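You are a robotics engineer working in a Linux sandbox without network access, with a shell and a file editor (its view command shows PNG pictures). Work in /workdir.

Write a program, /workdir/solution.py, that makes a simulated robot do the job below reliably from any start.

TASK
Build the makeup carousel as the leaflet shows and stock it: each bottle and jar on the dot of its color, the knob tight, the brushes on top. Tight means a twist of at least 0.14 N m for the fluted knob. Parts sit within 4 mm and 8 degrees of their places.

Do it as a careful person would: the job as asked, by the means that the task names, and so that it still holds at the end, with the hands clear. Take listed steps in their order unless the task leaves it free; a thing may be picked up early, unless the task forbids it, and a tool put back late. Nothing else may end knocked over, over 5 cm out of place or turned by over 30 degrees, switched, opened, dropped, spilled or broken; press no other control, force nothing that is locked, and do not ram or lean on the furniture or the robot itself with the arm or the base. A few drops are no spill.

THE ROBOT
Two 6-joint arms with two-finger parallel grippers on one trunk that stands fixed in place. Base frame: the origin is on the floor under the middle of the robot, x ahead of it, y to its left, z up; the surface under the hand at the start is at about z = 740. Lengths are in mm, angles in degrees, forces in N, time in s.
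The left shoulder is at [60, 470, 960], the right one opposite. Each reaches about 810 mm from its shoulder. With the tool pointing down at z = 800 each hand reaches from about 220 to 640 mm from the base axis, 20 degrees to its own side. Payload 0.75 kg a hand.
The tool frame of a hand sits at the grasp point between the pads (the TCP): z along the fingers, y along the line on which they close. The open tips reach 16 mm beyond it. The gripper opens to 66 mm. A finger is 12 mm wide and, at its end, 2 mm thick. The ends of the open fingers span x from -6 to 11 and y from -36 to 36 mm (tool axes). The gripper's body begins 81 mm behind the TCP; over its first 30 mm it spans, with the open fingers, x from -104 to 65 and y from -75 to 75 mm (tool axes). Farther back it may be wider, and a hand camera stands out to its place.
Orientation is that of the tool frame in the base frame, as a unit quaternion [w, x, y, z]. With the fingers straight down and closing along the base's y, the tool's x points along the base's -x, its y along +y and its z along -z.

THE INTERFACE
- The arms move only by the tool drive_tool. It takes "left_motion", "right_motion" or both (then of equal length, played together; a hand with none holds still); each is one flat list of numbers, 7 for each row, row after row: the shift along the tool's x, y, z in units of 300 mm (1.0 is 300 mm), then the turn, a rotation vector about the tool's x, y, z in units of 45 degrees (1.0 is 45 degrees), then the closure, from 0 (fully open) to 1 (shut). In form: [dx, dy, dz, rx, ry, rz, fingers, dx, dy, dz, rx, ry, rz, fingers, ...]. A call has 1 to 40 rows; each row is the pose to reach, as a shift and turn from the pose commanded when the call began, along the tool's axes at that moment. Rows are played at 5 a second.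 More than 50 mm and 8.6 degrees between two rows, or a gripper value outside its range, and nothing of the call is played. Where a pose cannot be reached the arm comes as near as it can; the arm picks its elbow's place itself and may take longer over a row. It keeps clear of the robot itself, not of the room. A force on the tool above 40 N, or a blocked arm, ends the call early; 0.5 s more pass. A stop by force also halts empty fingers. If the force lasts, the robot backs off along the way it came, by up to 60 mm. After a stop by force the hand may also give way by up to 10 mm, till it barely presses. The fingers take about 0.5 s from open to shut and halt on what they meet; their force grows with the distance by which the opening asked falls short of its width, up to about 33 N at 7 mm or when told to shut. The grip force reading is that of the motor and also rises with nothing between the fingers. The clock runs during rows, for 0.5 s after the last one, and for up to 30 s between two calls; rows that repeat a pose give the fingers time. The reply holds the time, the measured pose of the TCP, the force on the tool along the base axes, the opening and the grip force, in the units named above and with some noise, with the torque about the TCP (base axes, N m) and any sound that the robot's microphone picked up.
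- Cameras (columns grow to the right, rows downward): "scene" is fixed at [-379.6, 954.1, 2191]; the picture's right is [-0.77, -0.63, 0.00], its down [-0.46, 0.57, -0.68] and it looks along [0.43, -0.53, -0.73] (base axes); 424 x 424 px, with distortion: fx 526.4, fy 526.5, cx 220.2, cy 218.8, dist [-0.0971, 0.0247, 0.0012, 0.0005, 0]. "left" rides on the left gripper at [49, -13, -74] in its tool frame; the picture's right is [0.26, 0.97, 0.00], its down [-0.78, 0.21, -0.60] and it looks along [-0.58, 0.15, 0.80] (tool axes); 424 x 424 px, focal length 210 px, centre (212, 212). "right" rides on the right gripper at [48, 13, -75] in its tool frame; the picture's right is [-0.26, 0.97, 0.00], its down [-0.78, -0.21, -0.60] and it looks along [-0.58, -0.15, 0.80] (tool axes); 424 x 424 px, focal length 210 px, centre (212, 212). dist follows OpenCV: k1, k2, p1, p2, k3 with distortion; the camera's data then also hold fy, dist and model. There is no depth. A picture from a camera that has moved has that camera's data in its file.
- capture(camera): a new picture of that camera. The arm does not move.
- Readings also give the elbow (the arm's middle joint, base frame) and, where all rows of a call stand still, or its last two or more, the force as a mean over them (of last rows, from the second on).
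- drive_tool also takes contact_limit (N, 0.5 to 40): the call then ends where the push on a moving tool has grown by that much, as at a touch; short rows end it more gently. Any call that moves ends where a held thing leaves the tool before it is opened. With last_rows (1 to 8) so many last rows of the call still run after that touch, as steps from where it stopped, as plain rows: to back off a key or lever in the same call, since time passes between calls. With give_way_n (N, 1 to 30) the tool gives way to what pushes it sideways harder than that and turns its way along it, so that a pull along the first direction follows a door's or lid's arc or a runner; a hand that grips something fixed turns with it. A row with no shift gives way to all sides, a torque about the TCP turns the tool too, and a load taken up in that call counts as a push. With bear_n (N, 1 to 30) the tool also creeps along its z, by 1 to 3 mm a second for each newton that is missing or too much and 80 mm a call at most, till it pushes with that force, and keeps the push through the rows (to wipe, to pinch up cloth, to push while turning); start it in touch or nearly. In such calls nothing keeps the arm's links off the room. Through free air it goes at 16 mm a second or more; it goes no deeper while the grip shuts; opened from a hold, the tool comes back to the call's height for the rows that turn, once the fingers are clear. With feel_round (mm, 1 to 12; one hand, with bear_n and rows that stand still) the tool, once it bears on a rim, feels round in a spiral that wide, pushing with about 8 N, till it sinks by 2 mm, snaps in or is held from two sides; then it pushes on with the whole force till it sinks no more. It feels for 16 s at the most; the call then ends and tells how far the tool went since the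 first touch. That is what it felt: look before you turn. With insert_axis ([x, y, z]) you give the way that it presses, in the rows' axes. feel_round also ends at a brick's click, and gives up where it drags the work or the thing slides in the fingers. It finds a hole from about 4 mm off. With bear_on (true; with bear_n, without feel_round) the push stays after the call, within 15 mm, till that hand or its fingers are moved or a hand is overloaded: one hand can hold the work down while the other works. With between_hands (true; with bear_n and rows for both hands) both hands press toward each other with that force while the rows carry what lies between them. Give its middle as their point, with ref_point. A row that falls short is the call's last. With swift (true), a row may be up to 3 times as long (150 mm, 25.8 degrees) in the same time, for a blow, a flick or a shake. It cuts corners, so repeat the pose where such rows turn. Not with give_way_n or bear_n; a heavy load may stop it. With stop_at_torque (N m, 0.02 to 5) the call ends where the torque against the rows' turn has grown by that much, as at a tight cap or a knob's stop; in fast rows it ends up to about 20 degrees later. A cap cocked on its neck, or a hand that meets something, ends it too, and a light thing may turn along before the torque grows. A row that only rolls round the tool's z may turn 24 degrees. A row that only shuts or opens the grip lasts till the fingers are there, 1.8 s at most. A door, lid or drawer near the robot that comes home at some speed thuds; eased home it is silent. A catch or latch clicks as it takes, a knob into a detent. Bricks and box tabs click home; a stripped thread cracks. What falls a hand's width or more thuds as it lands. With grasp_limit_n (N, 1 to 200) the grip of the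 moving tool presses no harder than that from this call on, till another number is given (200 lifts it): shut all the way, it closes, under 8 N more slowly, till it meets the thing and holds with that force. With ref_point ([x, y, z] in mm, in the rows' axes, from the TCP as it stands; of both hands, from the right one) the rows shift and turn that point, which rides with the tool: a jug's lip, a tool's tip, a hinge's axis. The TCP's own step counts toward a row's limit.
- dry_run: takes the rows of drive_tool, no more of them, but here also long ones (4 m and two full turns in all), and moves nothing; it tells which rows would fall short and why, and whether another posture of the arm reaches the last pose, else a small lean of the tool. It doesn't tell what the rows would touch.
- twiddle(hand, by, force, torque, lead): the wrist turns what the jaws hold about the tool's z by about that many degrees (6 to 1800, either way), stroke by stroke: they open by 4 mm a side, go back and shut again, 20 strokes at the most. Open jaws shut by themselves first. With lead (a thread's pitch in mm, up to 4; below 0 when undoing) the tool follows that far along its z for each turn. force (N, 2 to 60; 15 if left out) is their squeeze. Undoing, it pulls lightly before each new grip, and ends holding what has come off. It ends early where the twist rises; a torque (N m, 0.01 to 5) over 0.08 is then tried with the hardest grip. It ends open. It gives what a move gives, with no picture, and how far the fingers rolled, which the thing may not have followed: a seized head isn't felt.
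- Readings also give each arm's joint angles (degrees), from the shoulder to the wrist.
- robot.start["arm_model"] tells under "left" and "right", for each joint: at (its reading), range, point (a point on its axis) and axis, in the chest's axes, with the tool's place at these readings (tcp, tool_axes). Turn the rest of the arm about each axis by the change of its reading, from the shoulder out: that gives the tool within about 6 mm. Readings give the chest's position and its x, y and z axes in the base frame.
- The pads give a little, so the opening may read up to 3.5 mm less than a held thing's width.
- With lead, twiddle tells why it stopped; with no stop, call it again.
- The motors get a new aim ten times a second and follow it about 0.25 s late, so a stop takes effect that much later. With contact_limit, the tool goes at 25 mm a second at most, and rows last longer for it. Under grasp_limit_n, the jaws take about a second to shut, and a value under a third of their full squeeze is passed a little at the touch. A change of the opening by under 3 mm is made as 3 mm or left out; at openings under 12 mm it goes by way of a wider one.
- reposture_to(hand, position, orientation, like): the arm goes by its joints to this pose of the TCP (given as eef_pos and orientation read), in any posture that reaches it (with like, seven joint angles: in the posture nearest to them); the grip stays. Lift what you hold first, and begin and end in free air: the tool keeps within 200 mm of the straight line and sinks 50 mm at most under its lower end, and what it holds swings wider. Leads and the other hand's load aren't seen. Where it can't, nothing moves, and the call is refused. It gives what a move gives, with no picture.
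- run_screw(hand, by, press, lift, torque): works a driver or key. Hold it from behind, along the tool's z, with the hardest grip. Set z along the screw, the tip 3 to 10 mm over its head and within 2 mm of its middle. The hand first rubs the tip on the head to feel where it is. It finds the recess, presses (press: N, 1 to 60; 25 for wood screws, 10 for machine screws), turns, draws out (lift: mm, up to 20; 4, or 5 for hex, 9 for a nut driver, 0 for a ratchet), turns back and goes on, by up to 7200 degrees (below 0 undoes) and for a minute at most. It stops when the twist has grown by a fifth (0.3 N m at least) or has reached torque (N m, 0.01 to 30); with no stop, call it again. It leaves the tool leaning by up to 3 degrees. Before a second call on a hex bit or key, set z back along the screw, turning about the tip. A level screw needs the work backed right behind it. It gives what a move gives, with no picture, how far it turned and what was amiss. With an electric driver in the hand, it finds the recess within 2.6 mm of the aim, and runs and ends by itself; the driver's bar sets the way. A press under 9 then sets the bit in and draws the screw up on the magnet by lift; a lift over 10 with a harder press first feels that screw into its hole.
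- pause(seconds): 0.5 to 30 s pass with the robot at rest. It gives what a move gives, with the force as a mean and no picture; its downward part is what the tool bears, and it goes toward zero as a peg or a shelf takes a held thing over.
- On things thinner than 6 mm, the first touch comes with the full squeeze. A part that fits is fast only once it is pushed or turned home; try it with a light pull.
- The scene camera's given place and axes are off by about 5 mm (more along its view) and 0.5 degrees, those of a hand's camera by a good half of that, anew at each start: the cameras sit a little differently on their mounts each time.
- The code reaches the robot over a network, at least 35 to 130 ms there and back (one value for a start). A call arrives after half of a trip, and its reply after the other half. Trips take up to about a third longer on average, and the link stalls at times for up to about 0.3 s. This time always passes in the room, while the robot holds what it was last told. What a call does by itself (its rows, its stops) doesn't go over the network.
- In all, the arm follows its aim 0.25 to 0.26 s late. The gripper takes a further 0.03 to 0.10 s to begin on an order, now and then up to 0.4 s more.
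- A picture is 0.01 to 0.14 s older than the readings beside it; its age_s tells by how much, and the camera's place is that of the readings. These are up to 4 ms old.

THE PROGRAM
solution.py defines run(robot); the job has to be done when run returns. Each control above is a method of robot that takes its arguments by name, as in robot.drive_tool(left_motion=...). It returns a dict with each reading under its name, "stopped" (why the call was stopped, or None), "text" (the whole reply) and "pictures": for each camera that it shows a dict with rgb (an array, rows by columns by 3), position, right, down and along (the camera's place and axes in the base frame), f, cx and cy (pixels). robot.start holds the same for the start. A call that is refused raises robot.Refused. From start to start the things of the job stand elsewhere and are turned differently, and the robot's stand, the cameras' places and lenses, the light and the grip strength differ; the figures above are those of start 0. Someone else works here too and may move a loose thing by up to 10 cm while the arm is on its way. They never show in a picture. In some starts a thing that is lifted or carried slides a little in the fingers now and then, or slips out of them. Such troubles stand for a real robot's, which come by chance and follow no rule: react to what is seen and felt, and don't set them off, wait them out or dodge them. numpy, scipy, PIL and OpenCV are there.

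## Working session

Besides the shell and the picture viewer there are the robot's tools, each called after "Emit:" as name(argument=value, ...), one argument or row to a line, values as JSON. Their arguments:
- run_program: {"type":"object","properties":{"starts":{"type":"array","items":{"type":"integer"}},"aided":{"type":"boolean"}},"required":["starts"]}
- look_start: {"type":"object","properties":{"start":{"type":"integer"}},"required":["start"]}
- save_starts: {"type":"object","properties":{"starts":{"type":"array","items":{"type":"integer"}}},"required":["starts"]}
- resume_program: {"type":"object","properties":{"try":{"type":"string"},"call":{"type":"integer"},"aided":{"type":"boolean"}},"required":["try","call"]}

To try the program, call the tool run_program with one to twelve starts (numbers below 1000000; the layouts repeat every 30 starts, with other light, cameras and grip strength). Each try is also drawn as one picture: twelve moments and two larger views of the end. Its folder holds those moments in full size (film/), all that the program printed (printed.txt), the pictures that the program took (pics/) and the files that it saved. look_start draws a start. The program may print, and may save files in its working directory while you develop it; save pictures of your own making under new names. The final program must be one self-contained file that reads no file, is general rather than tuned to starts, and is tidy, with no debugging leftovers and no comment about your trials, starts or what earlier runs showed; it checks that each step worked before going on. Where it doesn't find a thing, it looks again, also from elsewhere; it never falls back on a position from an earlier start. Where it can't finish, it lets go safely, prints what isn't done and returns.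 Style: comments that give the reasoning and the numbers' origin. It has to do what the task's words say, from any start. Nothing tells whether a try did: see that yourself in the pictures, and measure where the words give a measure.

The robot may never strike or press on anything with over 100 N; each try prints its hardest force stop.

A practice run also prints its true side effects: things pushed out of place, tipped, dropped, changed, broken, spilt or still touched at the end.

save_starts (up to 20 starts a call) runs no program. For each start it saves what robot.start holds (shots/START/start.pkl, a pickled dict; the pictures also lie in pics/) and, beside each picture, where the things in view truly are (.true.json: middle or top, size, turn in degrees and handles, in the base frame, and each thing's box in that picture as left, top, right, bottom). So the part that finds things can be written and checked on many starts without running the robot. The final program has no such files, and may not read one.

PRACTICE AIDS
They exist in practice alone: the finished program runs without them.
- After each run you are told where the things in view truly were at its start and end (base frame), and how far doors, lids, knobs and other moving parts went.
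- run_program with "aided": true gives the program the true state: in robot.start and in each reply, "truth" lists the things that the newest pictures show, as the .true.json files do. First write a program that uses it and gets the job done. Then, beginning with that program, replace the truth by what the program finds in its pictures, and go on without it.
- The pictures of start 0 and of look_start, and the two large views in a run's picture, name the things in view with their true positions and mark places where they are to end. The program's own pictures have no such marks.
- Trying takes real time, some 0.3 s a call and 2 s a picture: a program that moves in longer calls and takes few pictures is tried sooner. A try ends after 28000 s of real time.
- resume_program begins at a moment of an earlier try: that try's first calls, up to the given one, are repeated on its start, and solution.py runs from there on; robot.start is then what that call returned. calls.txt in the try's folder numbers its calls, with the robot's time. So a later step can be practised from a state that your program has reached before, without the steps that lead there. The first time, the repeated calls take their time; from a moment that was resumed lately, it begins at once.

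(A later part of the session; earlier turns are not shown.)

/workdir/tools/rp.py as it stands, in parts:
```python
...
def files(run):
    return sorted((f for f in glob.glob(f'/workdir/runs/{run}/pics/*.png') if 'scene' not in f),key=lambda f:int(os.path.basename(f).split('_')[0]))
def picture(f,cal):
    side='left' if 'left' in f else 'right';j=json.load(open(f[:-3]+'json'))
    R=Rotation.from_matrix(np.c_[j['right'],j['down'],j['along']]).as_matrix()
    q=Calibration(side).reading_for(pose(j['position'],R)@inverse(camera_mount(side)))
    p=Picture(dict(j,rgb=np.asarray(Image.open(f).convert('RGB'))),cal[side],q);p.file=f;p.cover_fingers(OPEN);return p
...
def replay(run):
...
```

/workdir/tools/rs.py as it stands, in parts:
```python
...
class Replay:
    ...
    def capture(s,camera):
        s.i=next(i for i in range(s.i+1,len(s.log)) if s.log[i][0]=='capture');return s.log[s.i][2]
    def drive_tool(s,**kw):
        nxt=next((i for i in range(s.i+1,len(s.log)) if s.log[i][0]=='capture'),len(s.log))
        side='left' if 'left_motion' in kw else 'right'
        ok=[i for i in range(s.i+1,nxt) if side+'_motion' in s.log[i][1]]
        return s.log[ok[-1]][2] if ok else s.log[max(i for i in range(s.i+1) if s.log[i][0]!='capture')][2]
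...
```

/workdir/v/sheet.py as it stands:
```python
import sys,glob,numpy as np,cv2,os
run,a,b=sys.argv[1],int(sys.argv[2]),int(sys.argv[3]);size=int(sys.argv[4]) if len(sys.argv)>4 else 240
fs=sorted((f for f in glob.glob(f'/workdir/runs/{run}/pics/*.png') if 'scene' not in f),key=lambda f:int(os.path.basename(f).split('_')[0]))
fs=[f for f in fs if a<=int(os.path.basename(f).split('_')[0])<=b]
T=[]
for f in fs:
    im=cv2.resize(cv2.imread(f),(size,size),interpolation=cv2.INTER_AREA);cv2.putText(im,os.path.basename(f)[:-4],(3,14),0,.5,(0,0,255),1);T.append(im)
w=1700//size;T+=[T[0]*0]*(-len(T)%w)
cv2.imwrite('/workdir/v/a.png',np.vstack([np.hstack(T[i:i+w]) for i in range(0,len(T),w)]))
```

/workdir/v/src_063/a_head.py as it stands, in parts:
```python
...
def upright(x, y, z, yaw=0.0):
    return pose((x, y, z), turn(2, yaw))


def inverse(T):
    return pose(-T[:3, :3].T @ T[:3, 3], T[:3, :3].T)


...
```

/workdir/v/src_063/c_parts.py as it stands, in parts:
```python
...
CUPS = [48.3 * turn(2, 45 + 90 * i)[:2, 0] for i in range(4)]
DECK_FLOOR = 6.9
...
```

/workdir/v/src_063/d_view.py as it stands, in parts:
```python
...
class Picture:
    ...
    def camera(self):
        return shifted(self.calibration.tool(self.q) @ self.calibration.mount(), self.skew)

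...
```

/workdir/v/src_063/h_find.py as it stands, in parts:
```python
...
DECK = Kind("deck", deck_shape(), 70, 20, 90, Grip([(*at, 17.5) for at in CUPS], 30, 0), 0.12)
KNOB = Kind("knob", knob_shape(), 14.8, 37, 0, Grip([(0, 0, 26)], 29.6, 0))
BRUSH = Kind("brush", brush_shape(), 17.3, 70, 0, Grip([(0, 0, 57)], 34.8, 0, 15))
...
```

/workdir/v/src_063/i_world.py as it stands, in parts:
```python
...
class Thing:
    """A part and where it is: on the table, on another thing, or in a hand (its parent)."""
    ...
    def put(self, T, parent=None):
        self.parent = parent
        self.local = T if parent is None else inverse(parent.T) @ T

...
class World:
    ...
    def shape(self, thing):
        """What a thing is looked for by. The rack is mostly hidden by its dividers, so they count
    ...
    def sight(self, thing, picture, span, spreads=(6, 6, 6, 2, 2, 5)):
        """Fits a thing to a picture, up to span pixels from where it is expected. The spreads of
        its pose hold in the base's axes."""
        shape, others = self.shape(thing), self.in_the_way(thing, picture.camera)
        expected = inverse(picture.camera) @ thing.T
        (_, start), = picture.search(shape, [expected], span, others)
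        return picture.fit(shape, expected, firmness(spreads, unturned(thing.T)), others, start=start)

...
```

View /workdir/v/a.png

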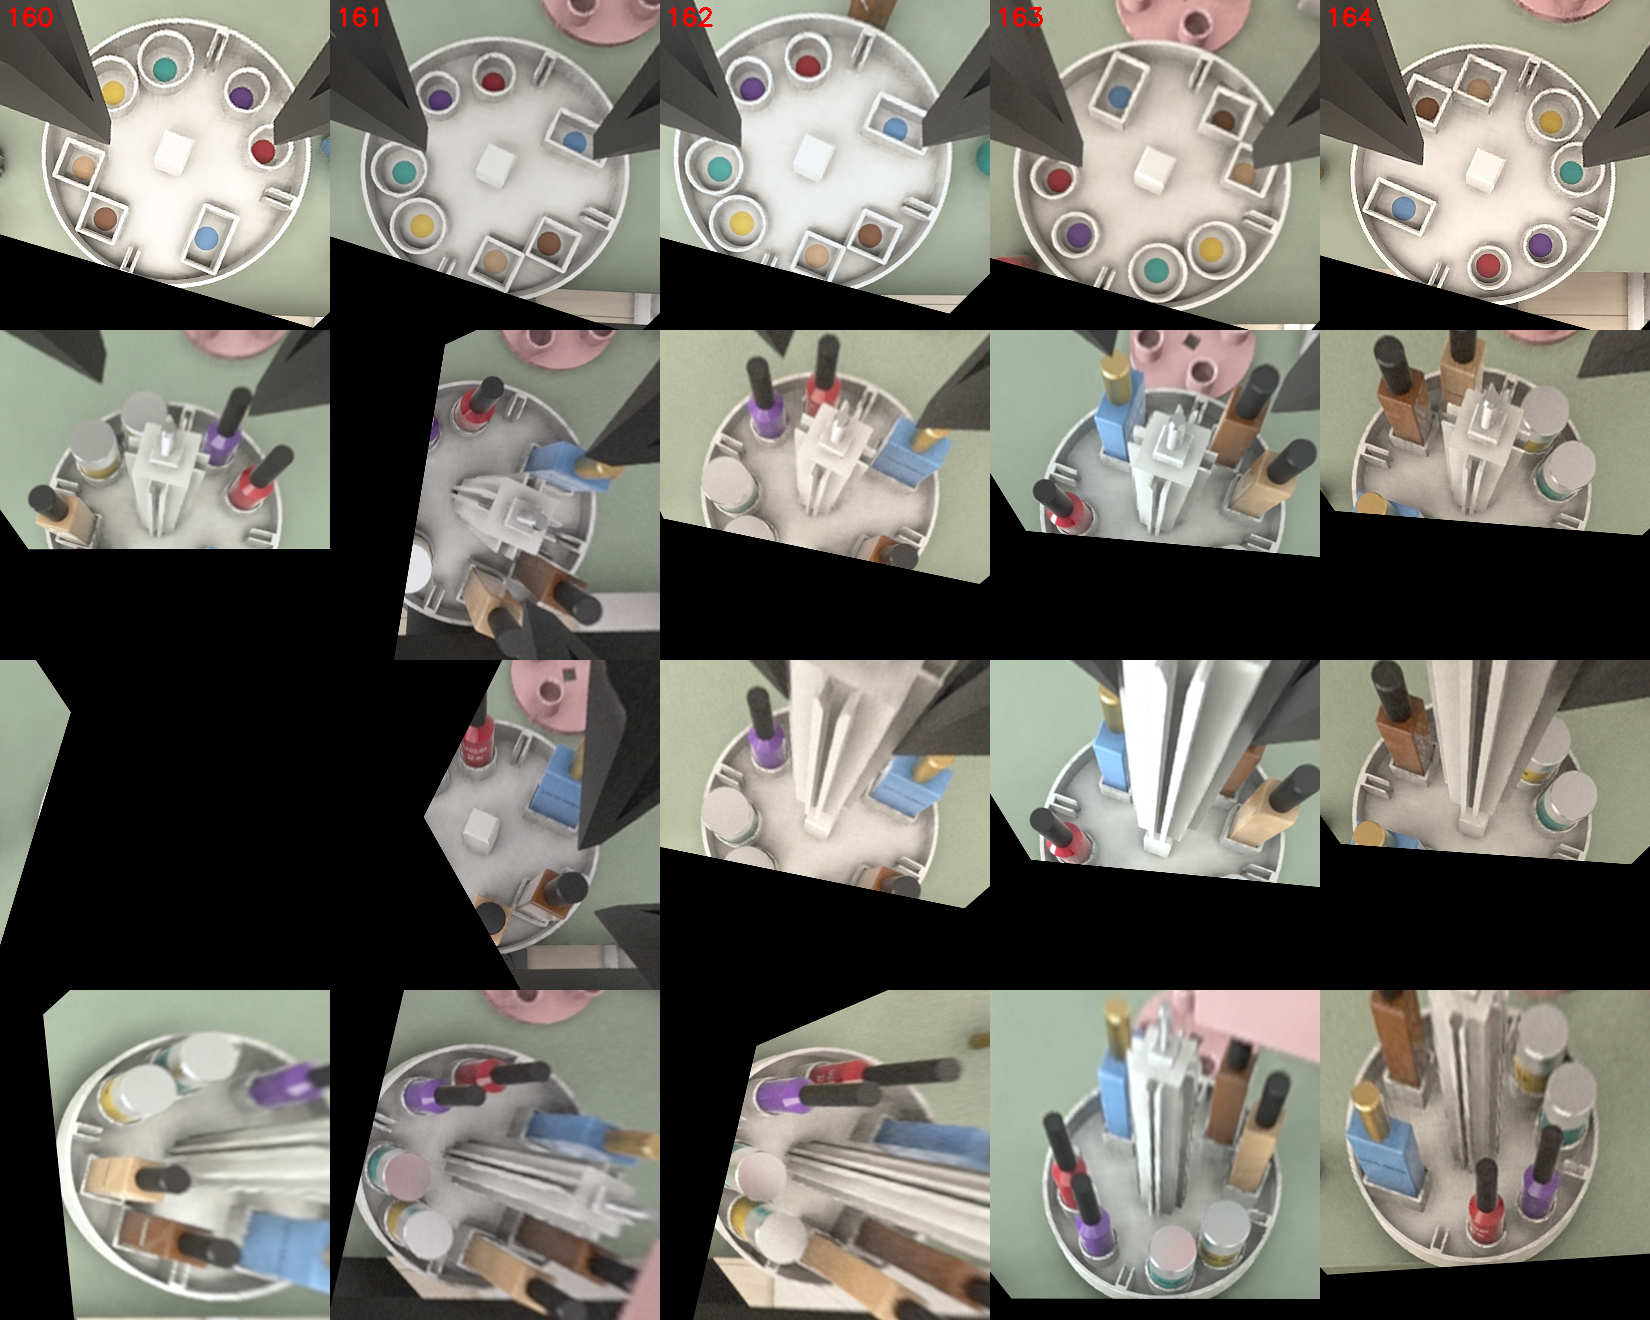

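View /workdir/v/b.png

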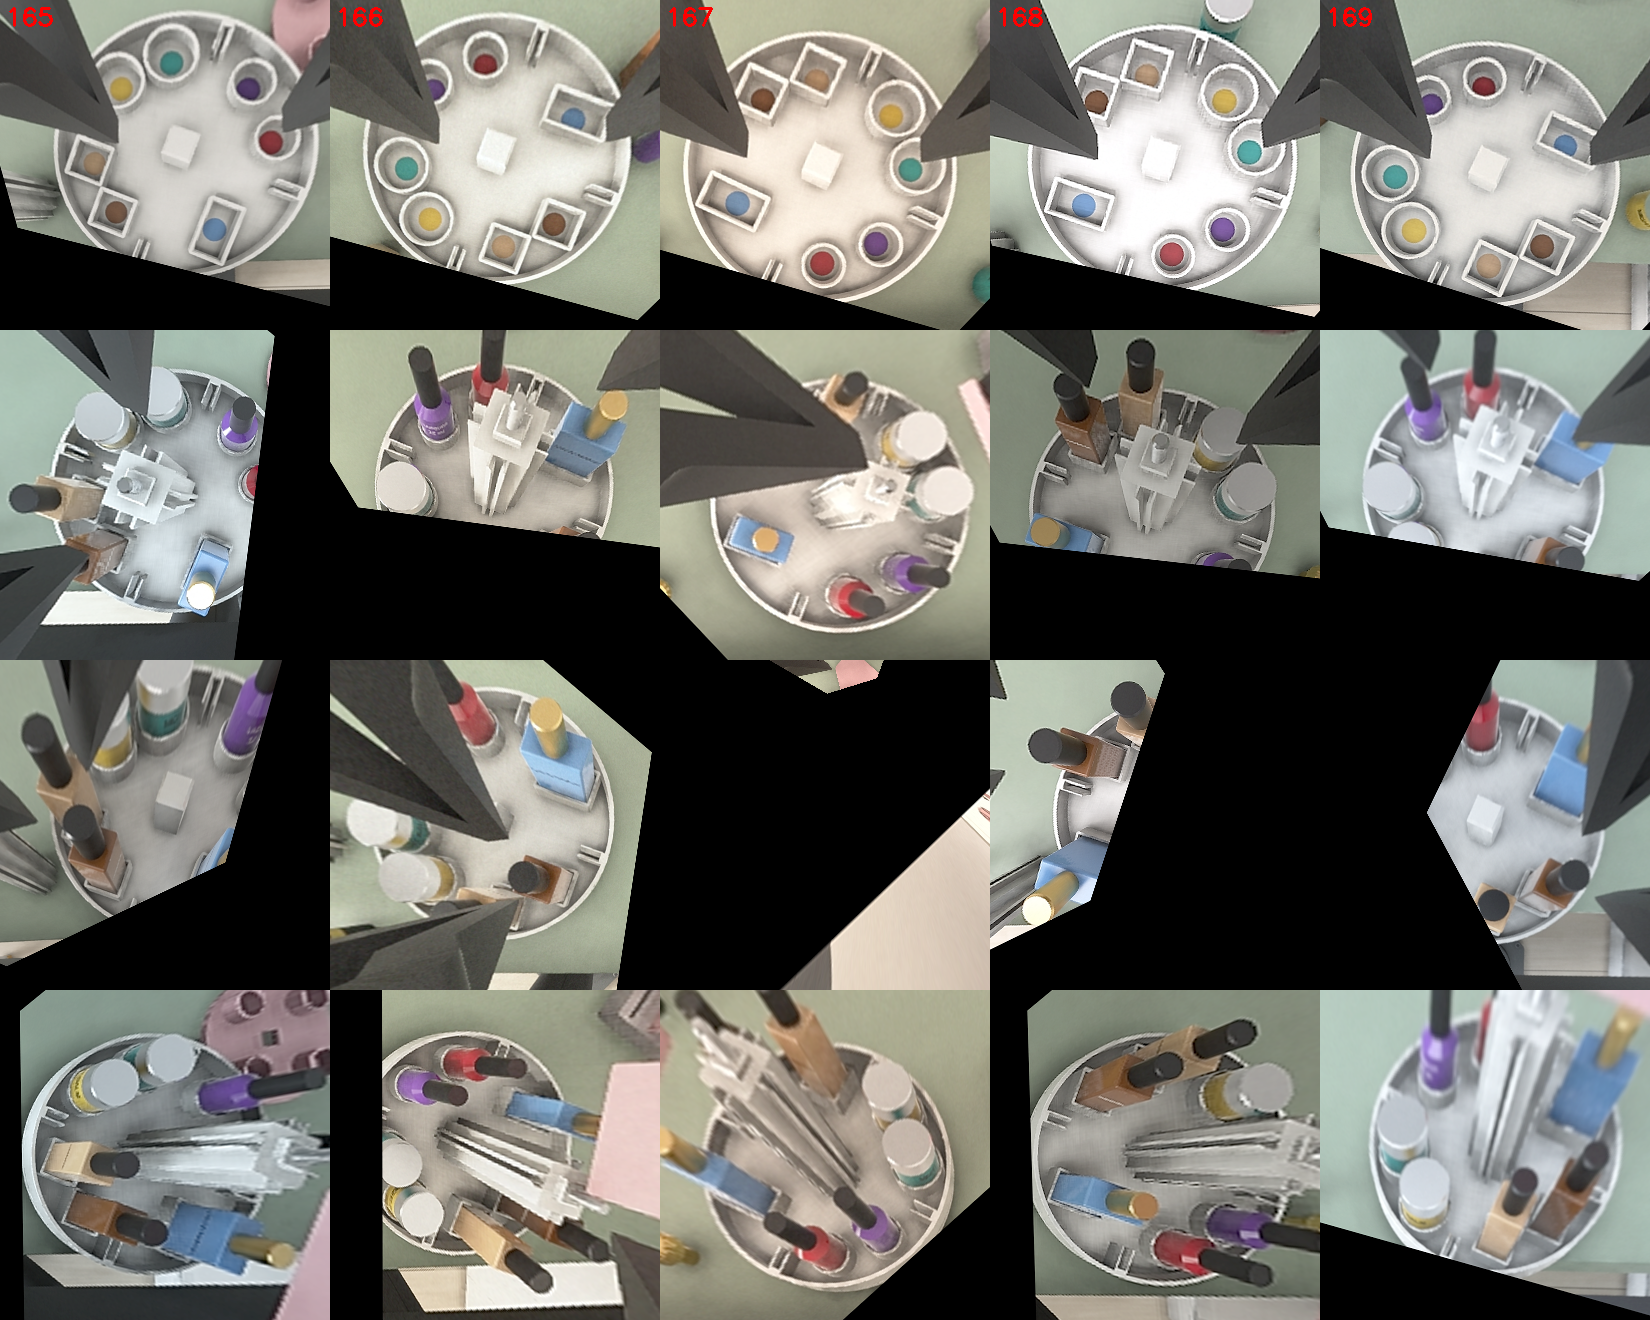

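```bash
cd /workdir; head -5 runs/063_start167/calls.txt | cut -c1-250; python3 - <<'E'
import cv2,numpy as np
ims=[cv2.imread(f'/workdir/runs/063_start{s}/film.png') for s in (163,164,166)]
print(ims[0].shape)
h=ims[0].shape[0]
cv2.imwrite('/workdir/v/b.png',np.vstack([im[int(h*.55):] for im in ims]))
E
python3 v/sheet.py 063_start167 520 800 170; ls runs/063_start167/pics | wc -l
```

```text
1 3.8 s drive_tool
2 8.4 s drive_tool
3 9.9 s drive_tool
4 11.7 s drive_tool
5 11.8 s capture
(1000, 1280, 3)
526
```

View /workdir/v/b.png

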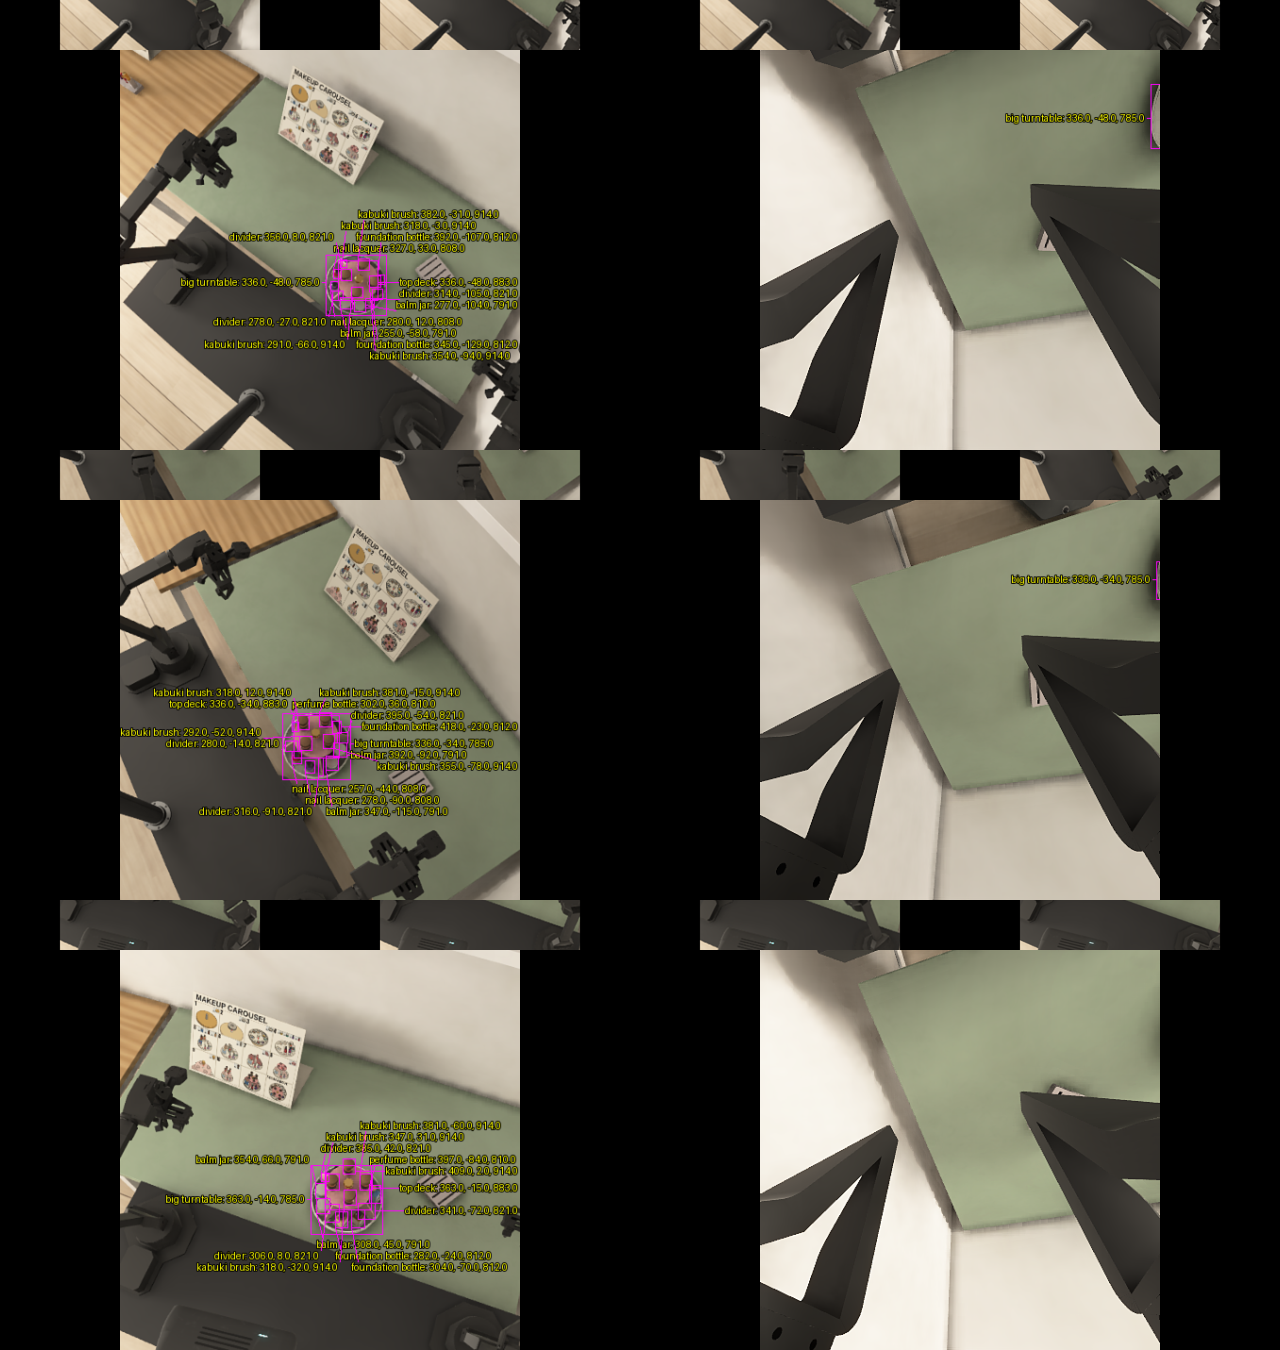

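View /workdir/v/a.png

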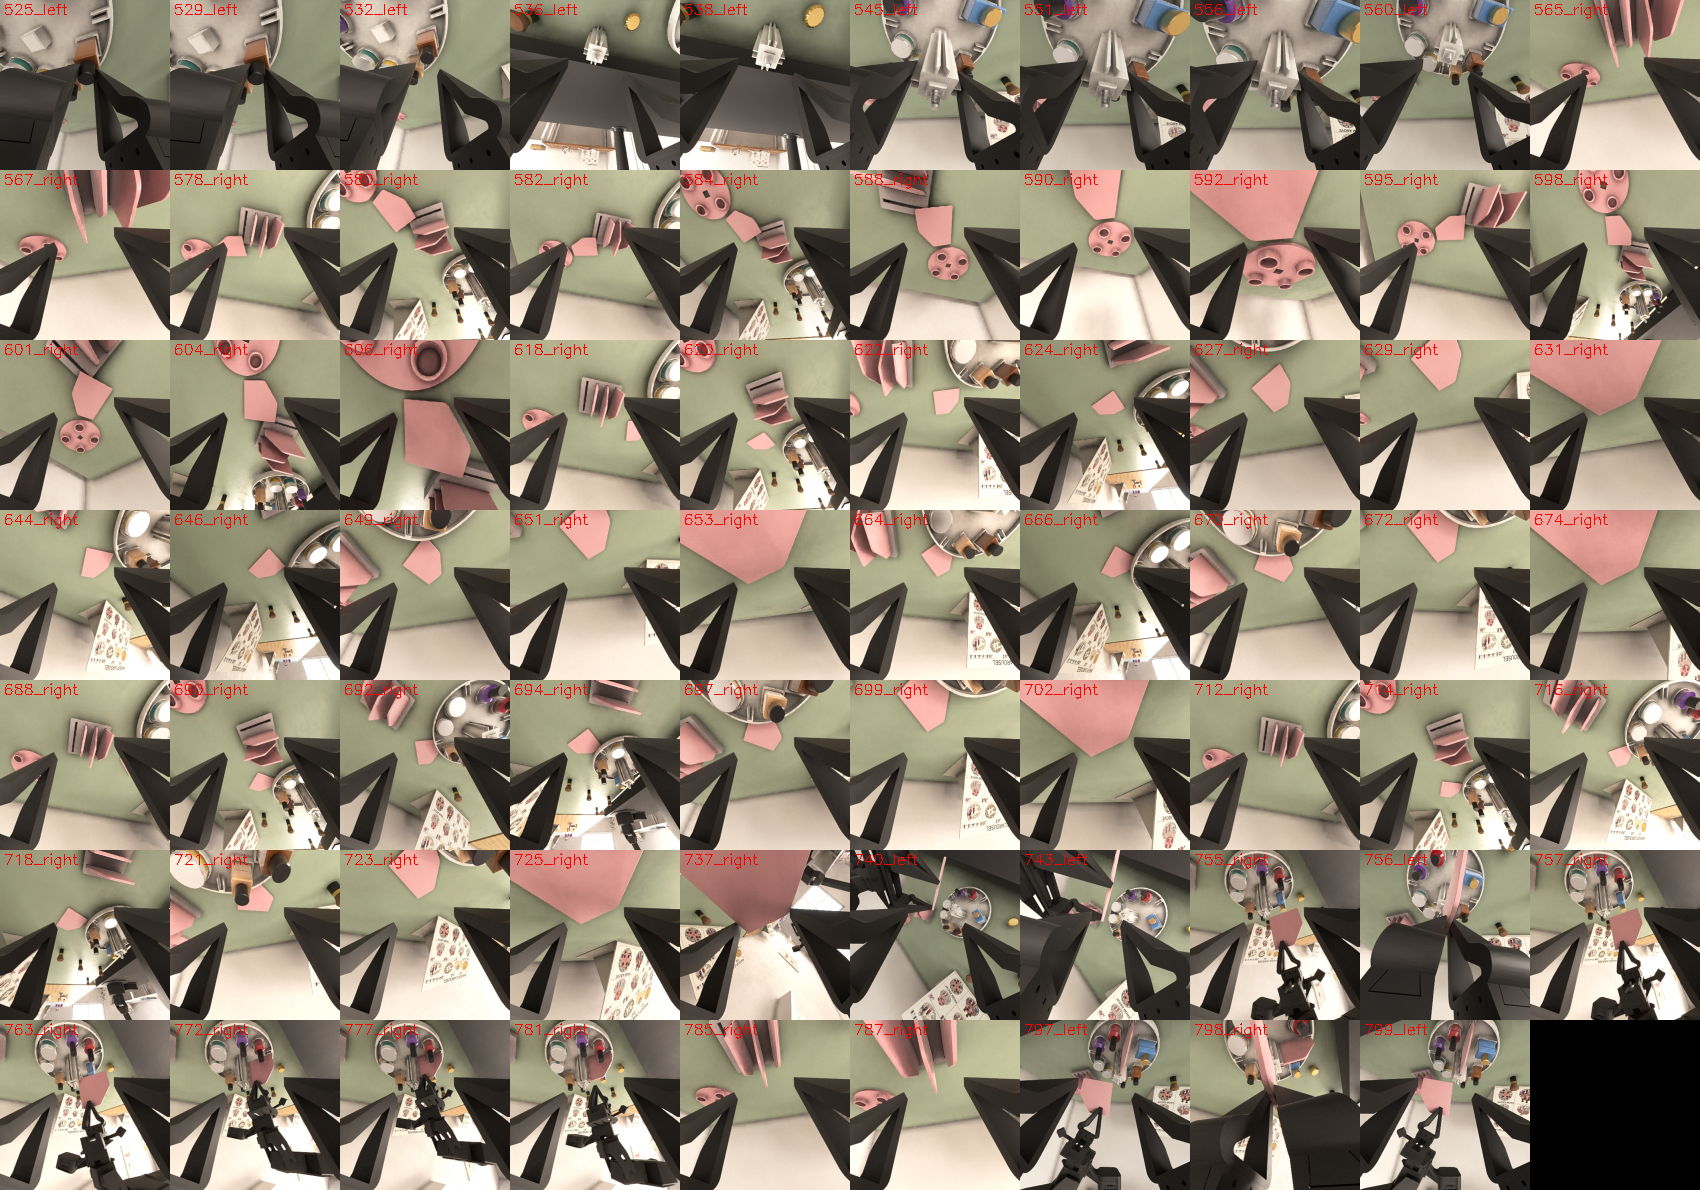

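```bash
cd /workdir/tools; cat > t16.py <<'E'
from rp import *
# knob height over the deck, from the last hand pictures, with the deck placed by the true end state
C={160:(349,-23,157),163:(336,-48,-23),164:(336,-34,157),166:(363,-15,155),169:(325,-8,63)}
for s,(x,y,yaw) in C.items():
    run='063_start%d'%s;h,P,err=replay(run);cal={a.side:a.calibration for a in h.arms};w=h.world
    deck=Thing(DECK,upright(x,y,883-DECK.height/2,yaw));knob=Thing(KNOB,upright(0,0,DECK_FLOOR),deck)
    w.things=[deck,knob]+[Thing(BRUSH,upright(*at,DECK_FLOOR),deck) for at in CUPS];out=[]
    for f in files(run)[-3:]:
        p=picture(f,cal);fd=w.sight(deck,p,8,(5,5,5,1,1,4));fits=[]
        keep=deck.local;deck.put(p.camera@fd.T)
        for z in (-1,3,7):
            knob.local=upright(0,0,DECK_FLOOR+z);fits.append(w.sight(knob,p,1,(.5,.5,2,.5,.5,5)))
        fk=max(fits,key=evidence);out.append((round((inverse(fd.T)@fk.T)[2,3]-DECK_FLOOR,1),round(fd.match,2),round(fk.match,2)));deck.local=keep
    print(s,[tuple(map(float,o)) for o in out],flush=True)
E
timeout 500 python3 t16.py
```

```text
160 [(0.8, 0.66, 0.73), (-1.0, 0.0, 0.0), (-0.4, 0.64, 0.95)]
163 [(1.7, 0.57, 0.84), (0.5, 0.6, 0.85), (3.8, 0.58, 0.91)]
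164 [(2.2, 0.74, 0.88), (-1.0, 0.0, 0.0), (1.3, 0.73, 0.92)]
166 [(0.8, 0.64, 0.97), (1.0, 0.65, 0.96), (1.0, 0.65, 0.94)]
169 [(0.8, 0.67, 0.8), (-1.0, 0.0, 0.0), (-0.1, 0.72, 0.98)]
```

```bash
cd /workdir; cmp solution.py runs/063_start160/solution.py && echo same; sed -n 1,45p solution.py; grep -n -i "trial\|\btest\|debug\|earlier\|\bstarts\b\|\bruns\b\|todo\|truth\|pickle\|sleep" solution.py | cut -c1-170
```

```text
same
"""Builds and stocks the makeup carousel.

Units are mm, degrees and N. Poses are 4x4 matrices in the base frame unless a name says
otherwise; a part's own frame has its origin in the middle of its underside, z up.
"""
import collections
import contextlib
import copy
import functools
import itertools

import cv2
import numpy as np
from scipy.optimize import linear_sum_assignment
from scipy.spatial.transform import Rotation

TABLE_Z = 740.0
UP = np.array([0.0, 0.0, 1.0])


# ------------------------------------------------------------------------------ geometry

def turn(axis, degrees):
    """Rotation matrix about axis 0, 1 or 2."""
    c, s = np.cos(np.radians(degrees)), np.sin(np.radians(degrees))
    i, j = (axis + 1) % 3, (axis + 2) % 3
    R = np.eye(3)
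    R[i, i], R[i, j], R[j, i], R[j, j] = c, -s, s, c
    return R


def pose(position=(0, 0, 0), R=None):
    T = np.eye(4)
    T[:3, 3] = position
    if R is not None:
        T[:3, :3] = R
    return T


def upright(x, y, z, yaw=0.0):
    return pose((x, y, z), turn(2, yaw))


def inverse(T):
    return pose(-T[:3, :3].T @ T[:3, 3], T[:3, :3].T)
216:                if below and below[:2] == (r0, z0):   # between two sides, it runs along their ridge
1007:        aims, before, ways, runs, self.skew = [], self.q, np.zeros(6, int), np.zeros(6), None
1010:            runs = np.where(step * ways < 0, 0, runs) + np.abs(step)
1596:        """Starts anew, with a thing of each kind that the pictures show. Returns the kinds that they don't."""
1597:        earlier, self.things, missing = {t.kind: t.T for t in self.things}, [], []
1599:            thing = Thing(kind, earlier.get(kind, np.eye(4)))
2837:        for brush in every(BRUSH):   # a hand may have brushed against one of the earlier ones
```

```bash
cd /workdir; for s in 163 164; do grep capture runs/063_start$s/calls.txt | awk '{printf "%s ", $1}' | tr ' ' '\n' | tail -62 | tr '\n' ' '; echo; ls runs/063_start$s/pics | grep png | sort -n | tail -62 | sed 's/_\(.\).*/\1/' | tr '\n' ' '; echo; echo; done
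```

```text
609 611 620 621 622 625 634 641 644 650 652 660 665 667 670 673 678 680 688 694 696 699 703 720 735 749 762 776 808 839 870 884 894 896 904 910 912 914 917 921 923 930 936 939 942 946 948 956 962 965 968 973 975 985 991 994 997 998 1004 1005 1006 1007 
660r 662r 672l 673r 674l 677l 686l 693l 697l 703r 705r 713r 718r 720r 723r 726r 732l 734l 742l 748l 750l 753l 757l 775r 790r 804r 817r 832r 864r 896r 927r 941r 952l 954l 962l 968l 970l 972l 975l 979l 981l 989l 995l 998l 1001l 1005l 1007l 1015l 1021l 1024l 1027l 1032l 1034l 1045l 1051l 1054l 1057l 1058r 1064r 1065r 1066r 1067r 

659 672 673 674 677 688 695 698 703 705 714 718 720 723 726 732 734 742 748 750 753 757 774 789 805 820 834 867 900 934 948 959 961 970 976 979 982 986 988 995 1000 1003 1006 1010 1012 1021 1027 1030 1033 1037 1039 1048 1054 1057 1060 1061 1067 1068 1069 1075 1076 1081 
712r 725l 726r 727l 730l 742l 749l 752l 757r 759r 768r 772r 774r 778r 781r 787l 789l 797l 803l 805l 808l 812l 830r 845r 861r 877r 891r 924r 958r 992r 1007r 1018l 1020l 1029l 1035l 1038l 1041l 1046l 1048l 1055l 1060l 1063l 1066l 1070l 1072l 1081l 1087l 1090l 1093l 1097l 1099l 1109l 1115l 1118l 1121l 1122r 1128r 1129r 1130l 1136l 1137r 1142r 
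```

```bash
cd /workdir; cat > solution.py <<'E'
def run(robot):
    for t in robot.capture(camera="right").get("truth") or []:
        if "knob" in t["name"] or "deck" in t["name"]:
            print(t)
E
```

```text
(no output)
```

Emit:
resume_program(
  try="063_start163",
  call=884,
  aided=true,
)

```text
start 163: the program ran to its end; ended at 1540 s after 1 calls; force stops 0; side effects: car divider is still touched; picture: runs/064_start163/film.png
truly, at the start (base frame, mm): carousel foot middle [449.0, 133.0, 766.0], turned -83.0 degrees; glide ring middle [334.0, -60.0, 746.0], turned 169.0 degrees; big turntable middle [446.0, 420.0, 759.0], turned -70.0 degrees; nail lacquer middle [250.0, 78.0, 777.0], turned -159.0 degrees; nail lacquer middle [270.0, -253.0, 777.0], turned -65.0 degrees; balm jar middle [633.0, 98.0, 760.0], turned -68.0 degrees; balm jar middle [379.0, -140.0, 760.0], turned -100.0 degrees; foundation bottle middle [398.0, -311.0, 781.0], turned -172.0 degrees; foundation bottle middle [309.0, 65.0, 781.0], turned 124.0 degrees; perfume bottle middle [401.0, -205.0, 779.0], turned -60.0 degrees; grooved column middle [254.0, 271.0, 801.0], turned -81.0 degrees; divider middle [572.0, -234.0, 794.0], turned -18.0 degrees; divider middle [564.0, -261.0, 794.0], turned 162.0 degrees; divider middle [555.0, -288.0, 794.0], turned -18.0 degrees; divider middle [546.0, -314.0, 794.0], turned 162.0 degrees; top deck middle [537.0, -80.0, 750.0], turned -33.0 degrees
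truly, at the end (base frame, mm): carousel foot middle [335.0, -47.0, 766.0], turned -138.0 degrees; glide ring middle [335.0, -48.0, 760.0], turned -143.0 degrees; big turntable middle [335.0, -48.0, 785.0], turned 160.0 degrees; nail lacquer middle [327.0, 33.0, 808.0], turned 87.0 degrees; nail lacquer middle [280.0, 12.0, 808.0], turned -167.0 degrees; balm jar middle [255.0, -58.0, 791.0], turned -132.0 degrees; foundation bottle middle [392.0, -107.0, 813.0], turned 160.0 degrees; grooved column middle [336.0, -48.0, 832.0], turned -112.0 degrees; divider middle [356.0, 9.0, 821.0], turned 71.0 degrees; divider middle [278.0, -26.0, 821.0], turned 160.0 degrees; top deck middle [336.0, -48.0, 883.0], turned -24.0 degrees; kabuki brush middle [240.0, 348.0, 775.0], turned -116.0 degrees; kabuki brush middle [269.0, 446.0, 775.0], turned -121.0 degrees; kabuki brush middle [413.0, 605.0, 775.0], turned 128.0 degrees; kabuki brush middle [314.0, 628.0, 775.0], turned 0.0 degrees; fluted knob middle [336.0, -48.0, 897.0], turned -35.0 degrees
{'name': 'top deck', 'centre': [336.0, -48.0, 883.0], 'size': [140.0, 140.0, 20.0], 'yaw': -24.0, 'tilt': 0, 'foot_top_z': [873.0, 893.0]}
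```

Emit:
resume_program(
  try="063_start164",
  call=948,
  aided=true,
)

```text
start 164: the program ran to its end; ended at 1562 s after 1 calls; force stops 0; side effects: car divider is still touched; picture: runs/065_start164/film.png
truly, at the start (base frame, mm): carousel foot middle [499.0, 75.0, 766.0], turned -90.0 degrees; glide ring middle [326.0, -133.0, 746.0], turned -25.0 degrees; big turntable middle [463.0, 308.0, 759.0], turned 180.0 degrees; nail lacquer middle [291.0, -57.0, 777.0], turned -76.0 degrees; nail lacquer middle [561.0, -400.0, 777.0], turned 132.0 degrees; balm jar middle [642.0, 75.0, 760.0], turned 108.0 degrees; balm jar middle [405.0, -262.0, 760.0], turned 99.0 degrees; foundation bottle middle [331.0, -380.0, 781.0], turned 163.0 degrees; foundation bottle middle [308.0, 44.0, 781.0], turned 161.0 degrees; perfume bottle middle [313.0, -281.0, 779.0], turned 172.0 degrees; grooved column middle [417.0, 485.0, 801.0], turned -7.0 degrees; divider middle [545.0, -253.0, 794.0], turned 1.0 degrees; divider middle [545.0, -281.0, 794.0], turned -179.0 degrees; divider middle [546.0, -309.0, 794.0], turned 1.0 degrees; divider middle [546.0, -337.0, 794.0], turned -179.0 degrees; top deck middle [584.0, -115.0, 750.0], turned 145.0 degrees
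truly, at the end (base frame, mm): carousel foot middle [336.0, -33.0, 766.0], turned -91.0 degrees; glide ring middle [336.0, -33.0, 760.0], turned 74.0 degrees; big turntable middle [336.0, -34.0, 785.0], turned -110.0 degrees; nail lacquer middle [256.0, -44.0, 808.0], turned -128.0 degrees; balm jar middle [347.0, -115.0, 791.0], turned 118.0 degrees; balm jar middle [392.0, -92.0, 791.0], turned 179.0 degrees; foundation bottle middle [417.0, -23.0, 813.0], turned -109.0 degrees; foundation bottle middle [395.0, 22.0, 813.0], turned 72.0 degrees; grooved column middle [336.0, -34.0, 832.0], turned -111.0 degrees; divider middle [357.0, 24.0, 821.0], turned 71.0 degrees; divider middle [316.0, -91.0, 821.0], turned -109.0 degrees; divider middle [394.0, -54.0, 821.0], turned -19.0 degrees; top deck middle [336.0, -34.0, 883.0], turned 156.0 degrees; kabuki brush middle [299.0, 231.0, 775.0], turned 160.0 degrees; kabuki brush middle [291.0, 351.0, 775.0], turned 139.0 degrees; kabuki brush middle [484.0, 549.0, 775.0], turned 94.0 degrees
{'name': 'top deck', 'centre': [336.0, -34.0, 883.0], 'size': [140.0, 140.0, 20.0], 'yaw': 156.0, 'tilt': 0, 'foot_top_z': [873.0, 893.0]}
```

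```bash
cd /workdir; cp v/final_063.py solution.py; cmp solution.py runs/063_start160/solution.py && echo restored
```

```text
restored
```

```bash
cd /workdir; cat > solution.py <<'E'
def run(robot):
    for _ in range(3):
        robot.drive_tool(right_motion=[0, 0, -0.07, 0, 0, 0, 0, 0, 0, -0.14, 0, 0, 0, 0])
        things = robot.capture(camera="right").get("truth") or []
        print(len(things), [(t["name"], t["centre"]) for t in things if "knob" in t["name"]])
E
```

```text
(no output)
```

Emit:
resume_program(
  try="063_start164",
  call=948,
  aided=true,
)

```text
start 164: the program ran to its end; ended at 1565 s after 6 calls; force stops 0; side effects: car divider is still touched; picture: runs/066_start164/film.png
truly, at the start (base frame, mm): carousel foot middle [499.0, 75.0, 766.0], turned -90.0 degrees; glide ring middle [326.0, -133.0, 746.0], turned -25.0 degrees; big turntable middle [463.0, 308.0, 759.0], turned 180.0 degrees; nail lacquer middle [291.0, -57.0, 777.0], turned -76.0 degrees; nail lacquer middle [561.0, -400.0, 777.0], turned 132.0 degrees; balm jar middle [642.0, 75.0, 760.0], turned 108.0 degrees; balm jar middle [405.0, -262.0, 760.0], turned 99.0 degrees; foundation bottle middle [331.0, -380.0, 781.0], turned 163.0 degrees; foundation bottle middle [308.0, 44.0, 781.0], turned 161.0 degrees; perfume bottle middle [313.0, -281.0, 779.0], turned 172.0 degrees; grooved column middle [417.0, 485.0, 801.0], turned -7.0 degrees; divider middle [545.0, -253.0, 794.0], turned 1.0 degrees; divider middle [545.0, -281.0, 794.0], turned -179.0 degrees; divider middle [546.0, -309.0, 794.0], turned 1.0 degrees; divider middle [546.0, -337.0, 794.0], turned -179.0 degrees; top deck middle [584.0, -115.0, 750.0], turned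 145.0 degrees
truly, at the end (base frame, mm): big turntable middle [336.0, -34.0, 785.0], turned -109.0 degrees; nail lacquer middle [257.0, -44.0, 808.0], turned -128.0 degrees; nail lacquer middle [278.0, -90.0, 808.0], turned 21.0 degrees; balm jar middle [347.0, -115.0, 791.0], turned 119.0 degrees; balm jar middle [392.0, -92.0, 791.0], turned 179.0 degrees; foundation bottle middle [417.0, -23.0, 813.0], turned -109.0 degrees; foundation bottle middle [395.0, 22.0, 812.0], turned 72.0 degrees; perfume bottle middle [302.0, 36.0, 810.0], turned -108.0 degrees; grooved column middle [336.0, -34.0, 832.0], turned -111.0 degrees; divider middle [357.0, 24.0, 821.0], turned 71.0 degrees; divider middle [316.0, -91.0, 821.0], turned -109.0 degrees; divider middle [394.0, -54.0, 821.0], turned -19.0 degrees; divider middle [280.0, -14.0, 821.0], turned 161.0 degrees; top deck middle [336.0, -34.0, 883.0], turned 156.0 degrees; kabuki brush middle [299.0, 231.0, 775.0], turned 160.0 degrees; kabuki brush middle [291.0, 351.0, 775.0], turned 139.0 degrees
16 []
16 []
16 []
```

```bash
cd /workdir; cp v/final_063.py solution.py; cmp solution.py runs/063_start160/solution.py && echo restored; python3 -c "import solution; print(solution.run)"; rm -rf __pycache__
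```

```text
restored
<function run at 0x7fe65a8532e0>
```

```bash
cd /workdir/tools; cat > t17.py <<'E'
from rp import *
C={163:(336,-48,-24,(757,775,941)),164:(336,-34,156,(812,830,1007)),166:(363,-15,155,None)}
for s,(x,y,yaw,ns) in C.items():
    run='063_start%d'%s;h,P,err=replay(run);cal={a.side:a.calibration for a in h.arms};w=h.world
    deck=Thing(DECK,upright(x,y,873,yaw));knob=Thing(KNOB,upright(0,0,DECK_FLOOR),deck);w.things=[deck,knob];out=[]
    fs=files(run);N=[int(os.path.basename(f).split('_')[0]) for f in fs]
    if ns is None:
        k=[i for i in range(1,len(N)) if N[i]-N[i-1]>=13 and N[i]>780 and 'right' in fs[i] and 'right' in fs[i-1]];ns=(N[k[0]-1],N[k[0]],N[k[-1]])
    for n in ns:
        p=picture(fs[N.index(n)],cal);fd=w.sight(deck,p,12,(5,5,5,1,1,4));fits=[]
        keep=deck.local;deck.put(p.camera@fd.T)
        for z in (-1,3,7):
            knob.local=upright(0,0,DECK_FLOOR+z);fits.append(w.sight(knob,p,1,(.5,.5,2,.5,.5,5)))
        fk=max(fits,key=evidence);out.append((n,round(float((inverse(fd.T)@fk.T)[2,3]-DECK_FLOOR),1),round(float(fd.match),2),round(float(fk.match),2)));deck.local=keep
    print(s,out,flush=True)
E
timeout 400 python3 t17.py; cd ..; cmp solution.py runs/063_start169/solution.py && echo "solution.py is the tested version"
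```

```text
163 [(757, -1.0, 0.62, 0.0), (775, 5.7, 0.86, 0.9), (941, -0.5, 0.88, 0.94)]
164 [(812, -1.0, 0.96, 0.0), (830, -2.1, 0.5, 0.62), (1007, -0.6, 0.85, 0.96)]
166 [(785, 5.3, 0.87, 0.91), (801, 6.4, 0.88, 0.94), (977, 0.7, 0.91, 0.96)]
solution.py is the tested version
```

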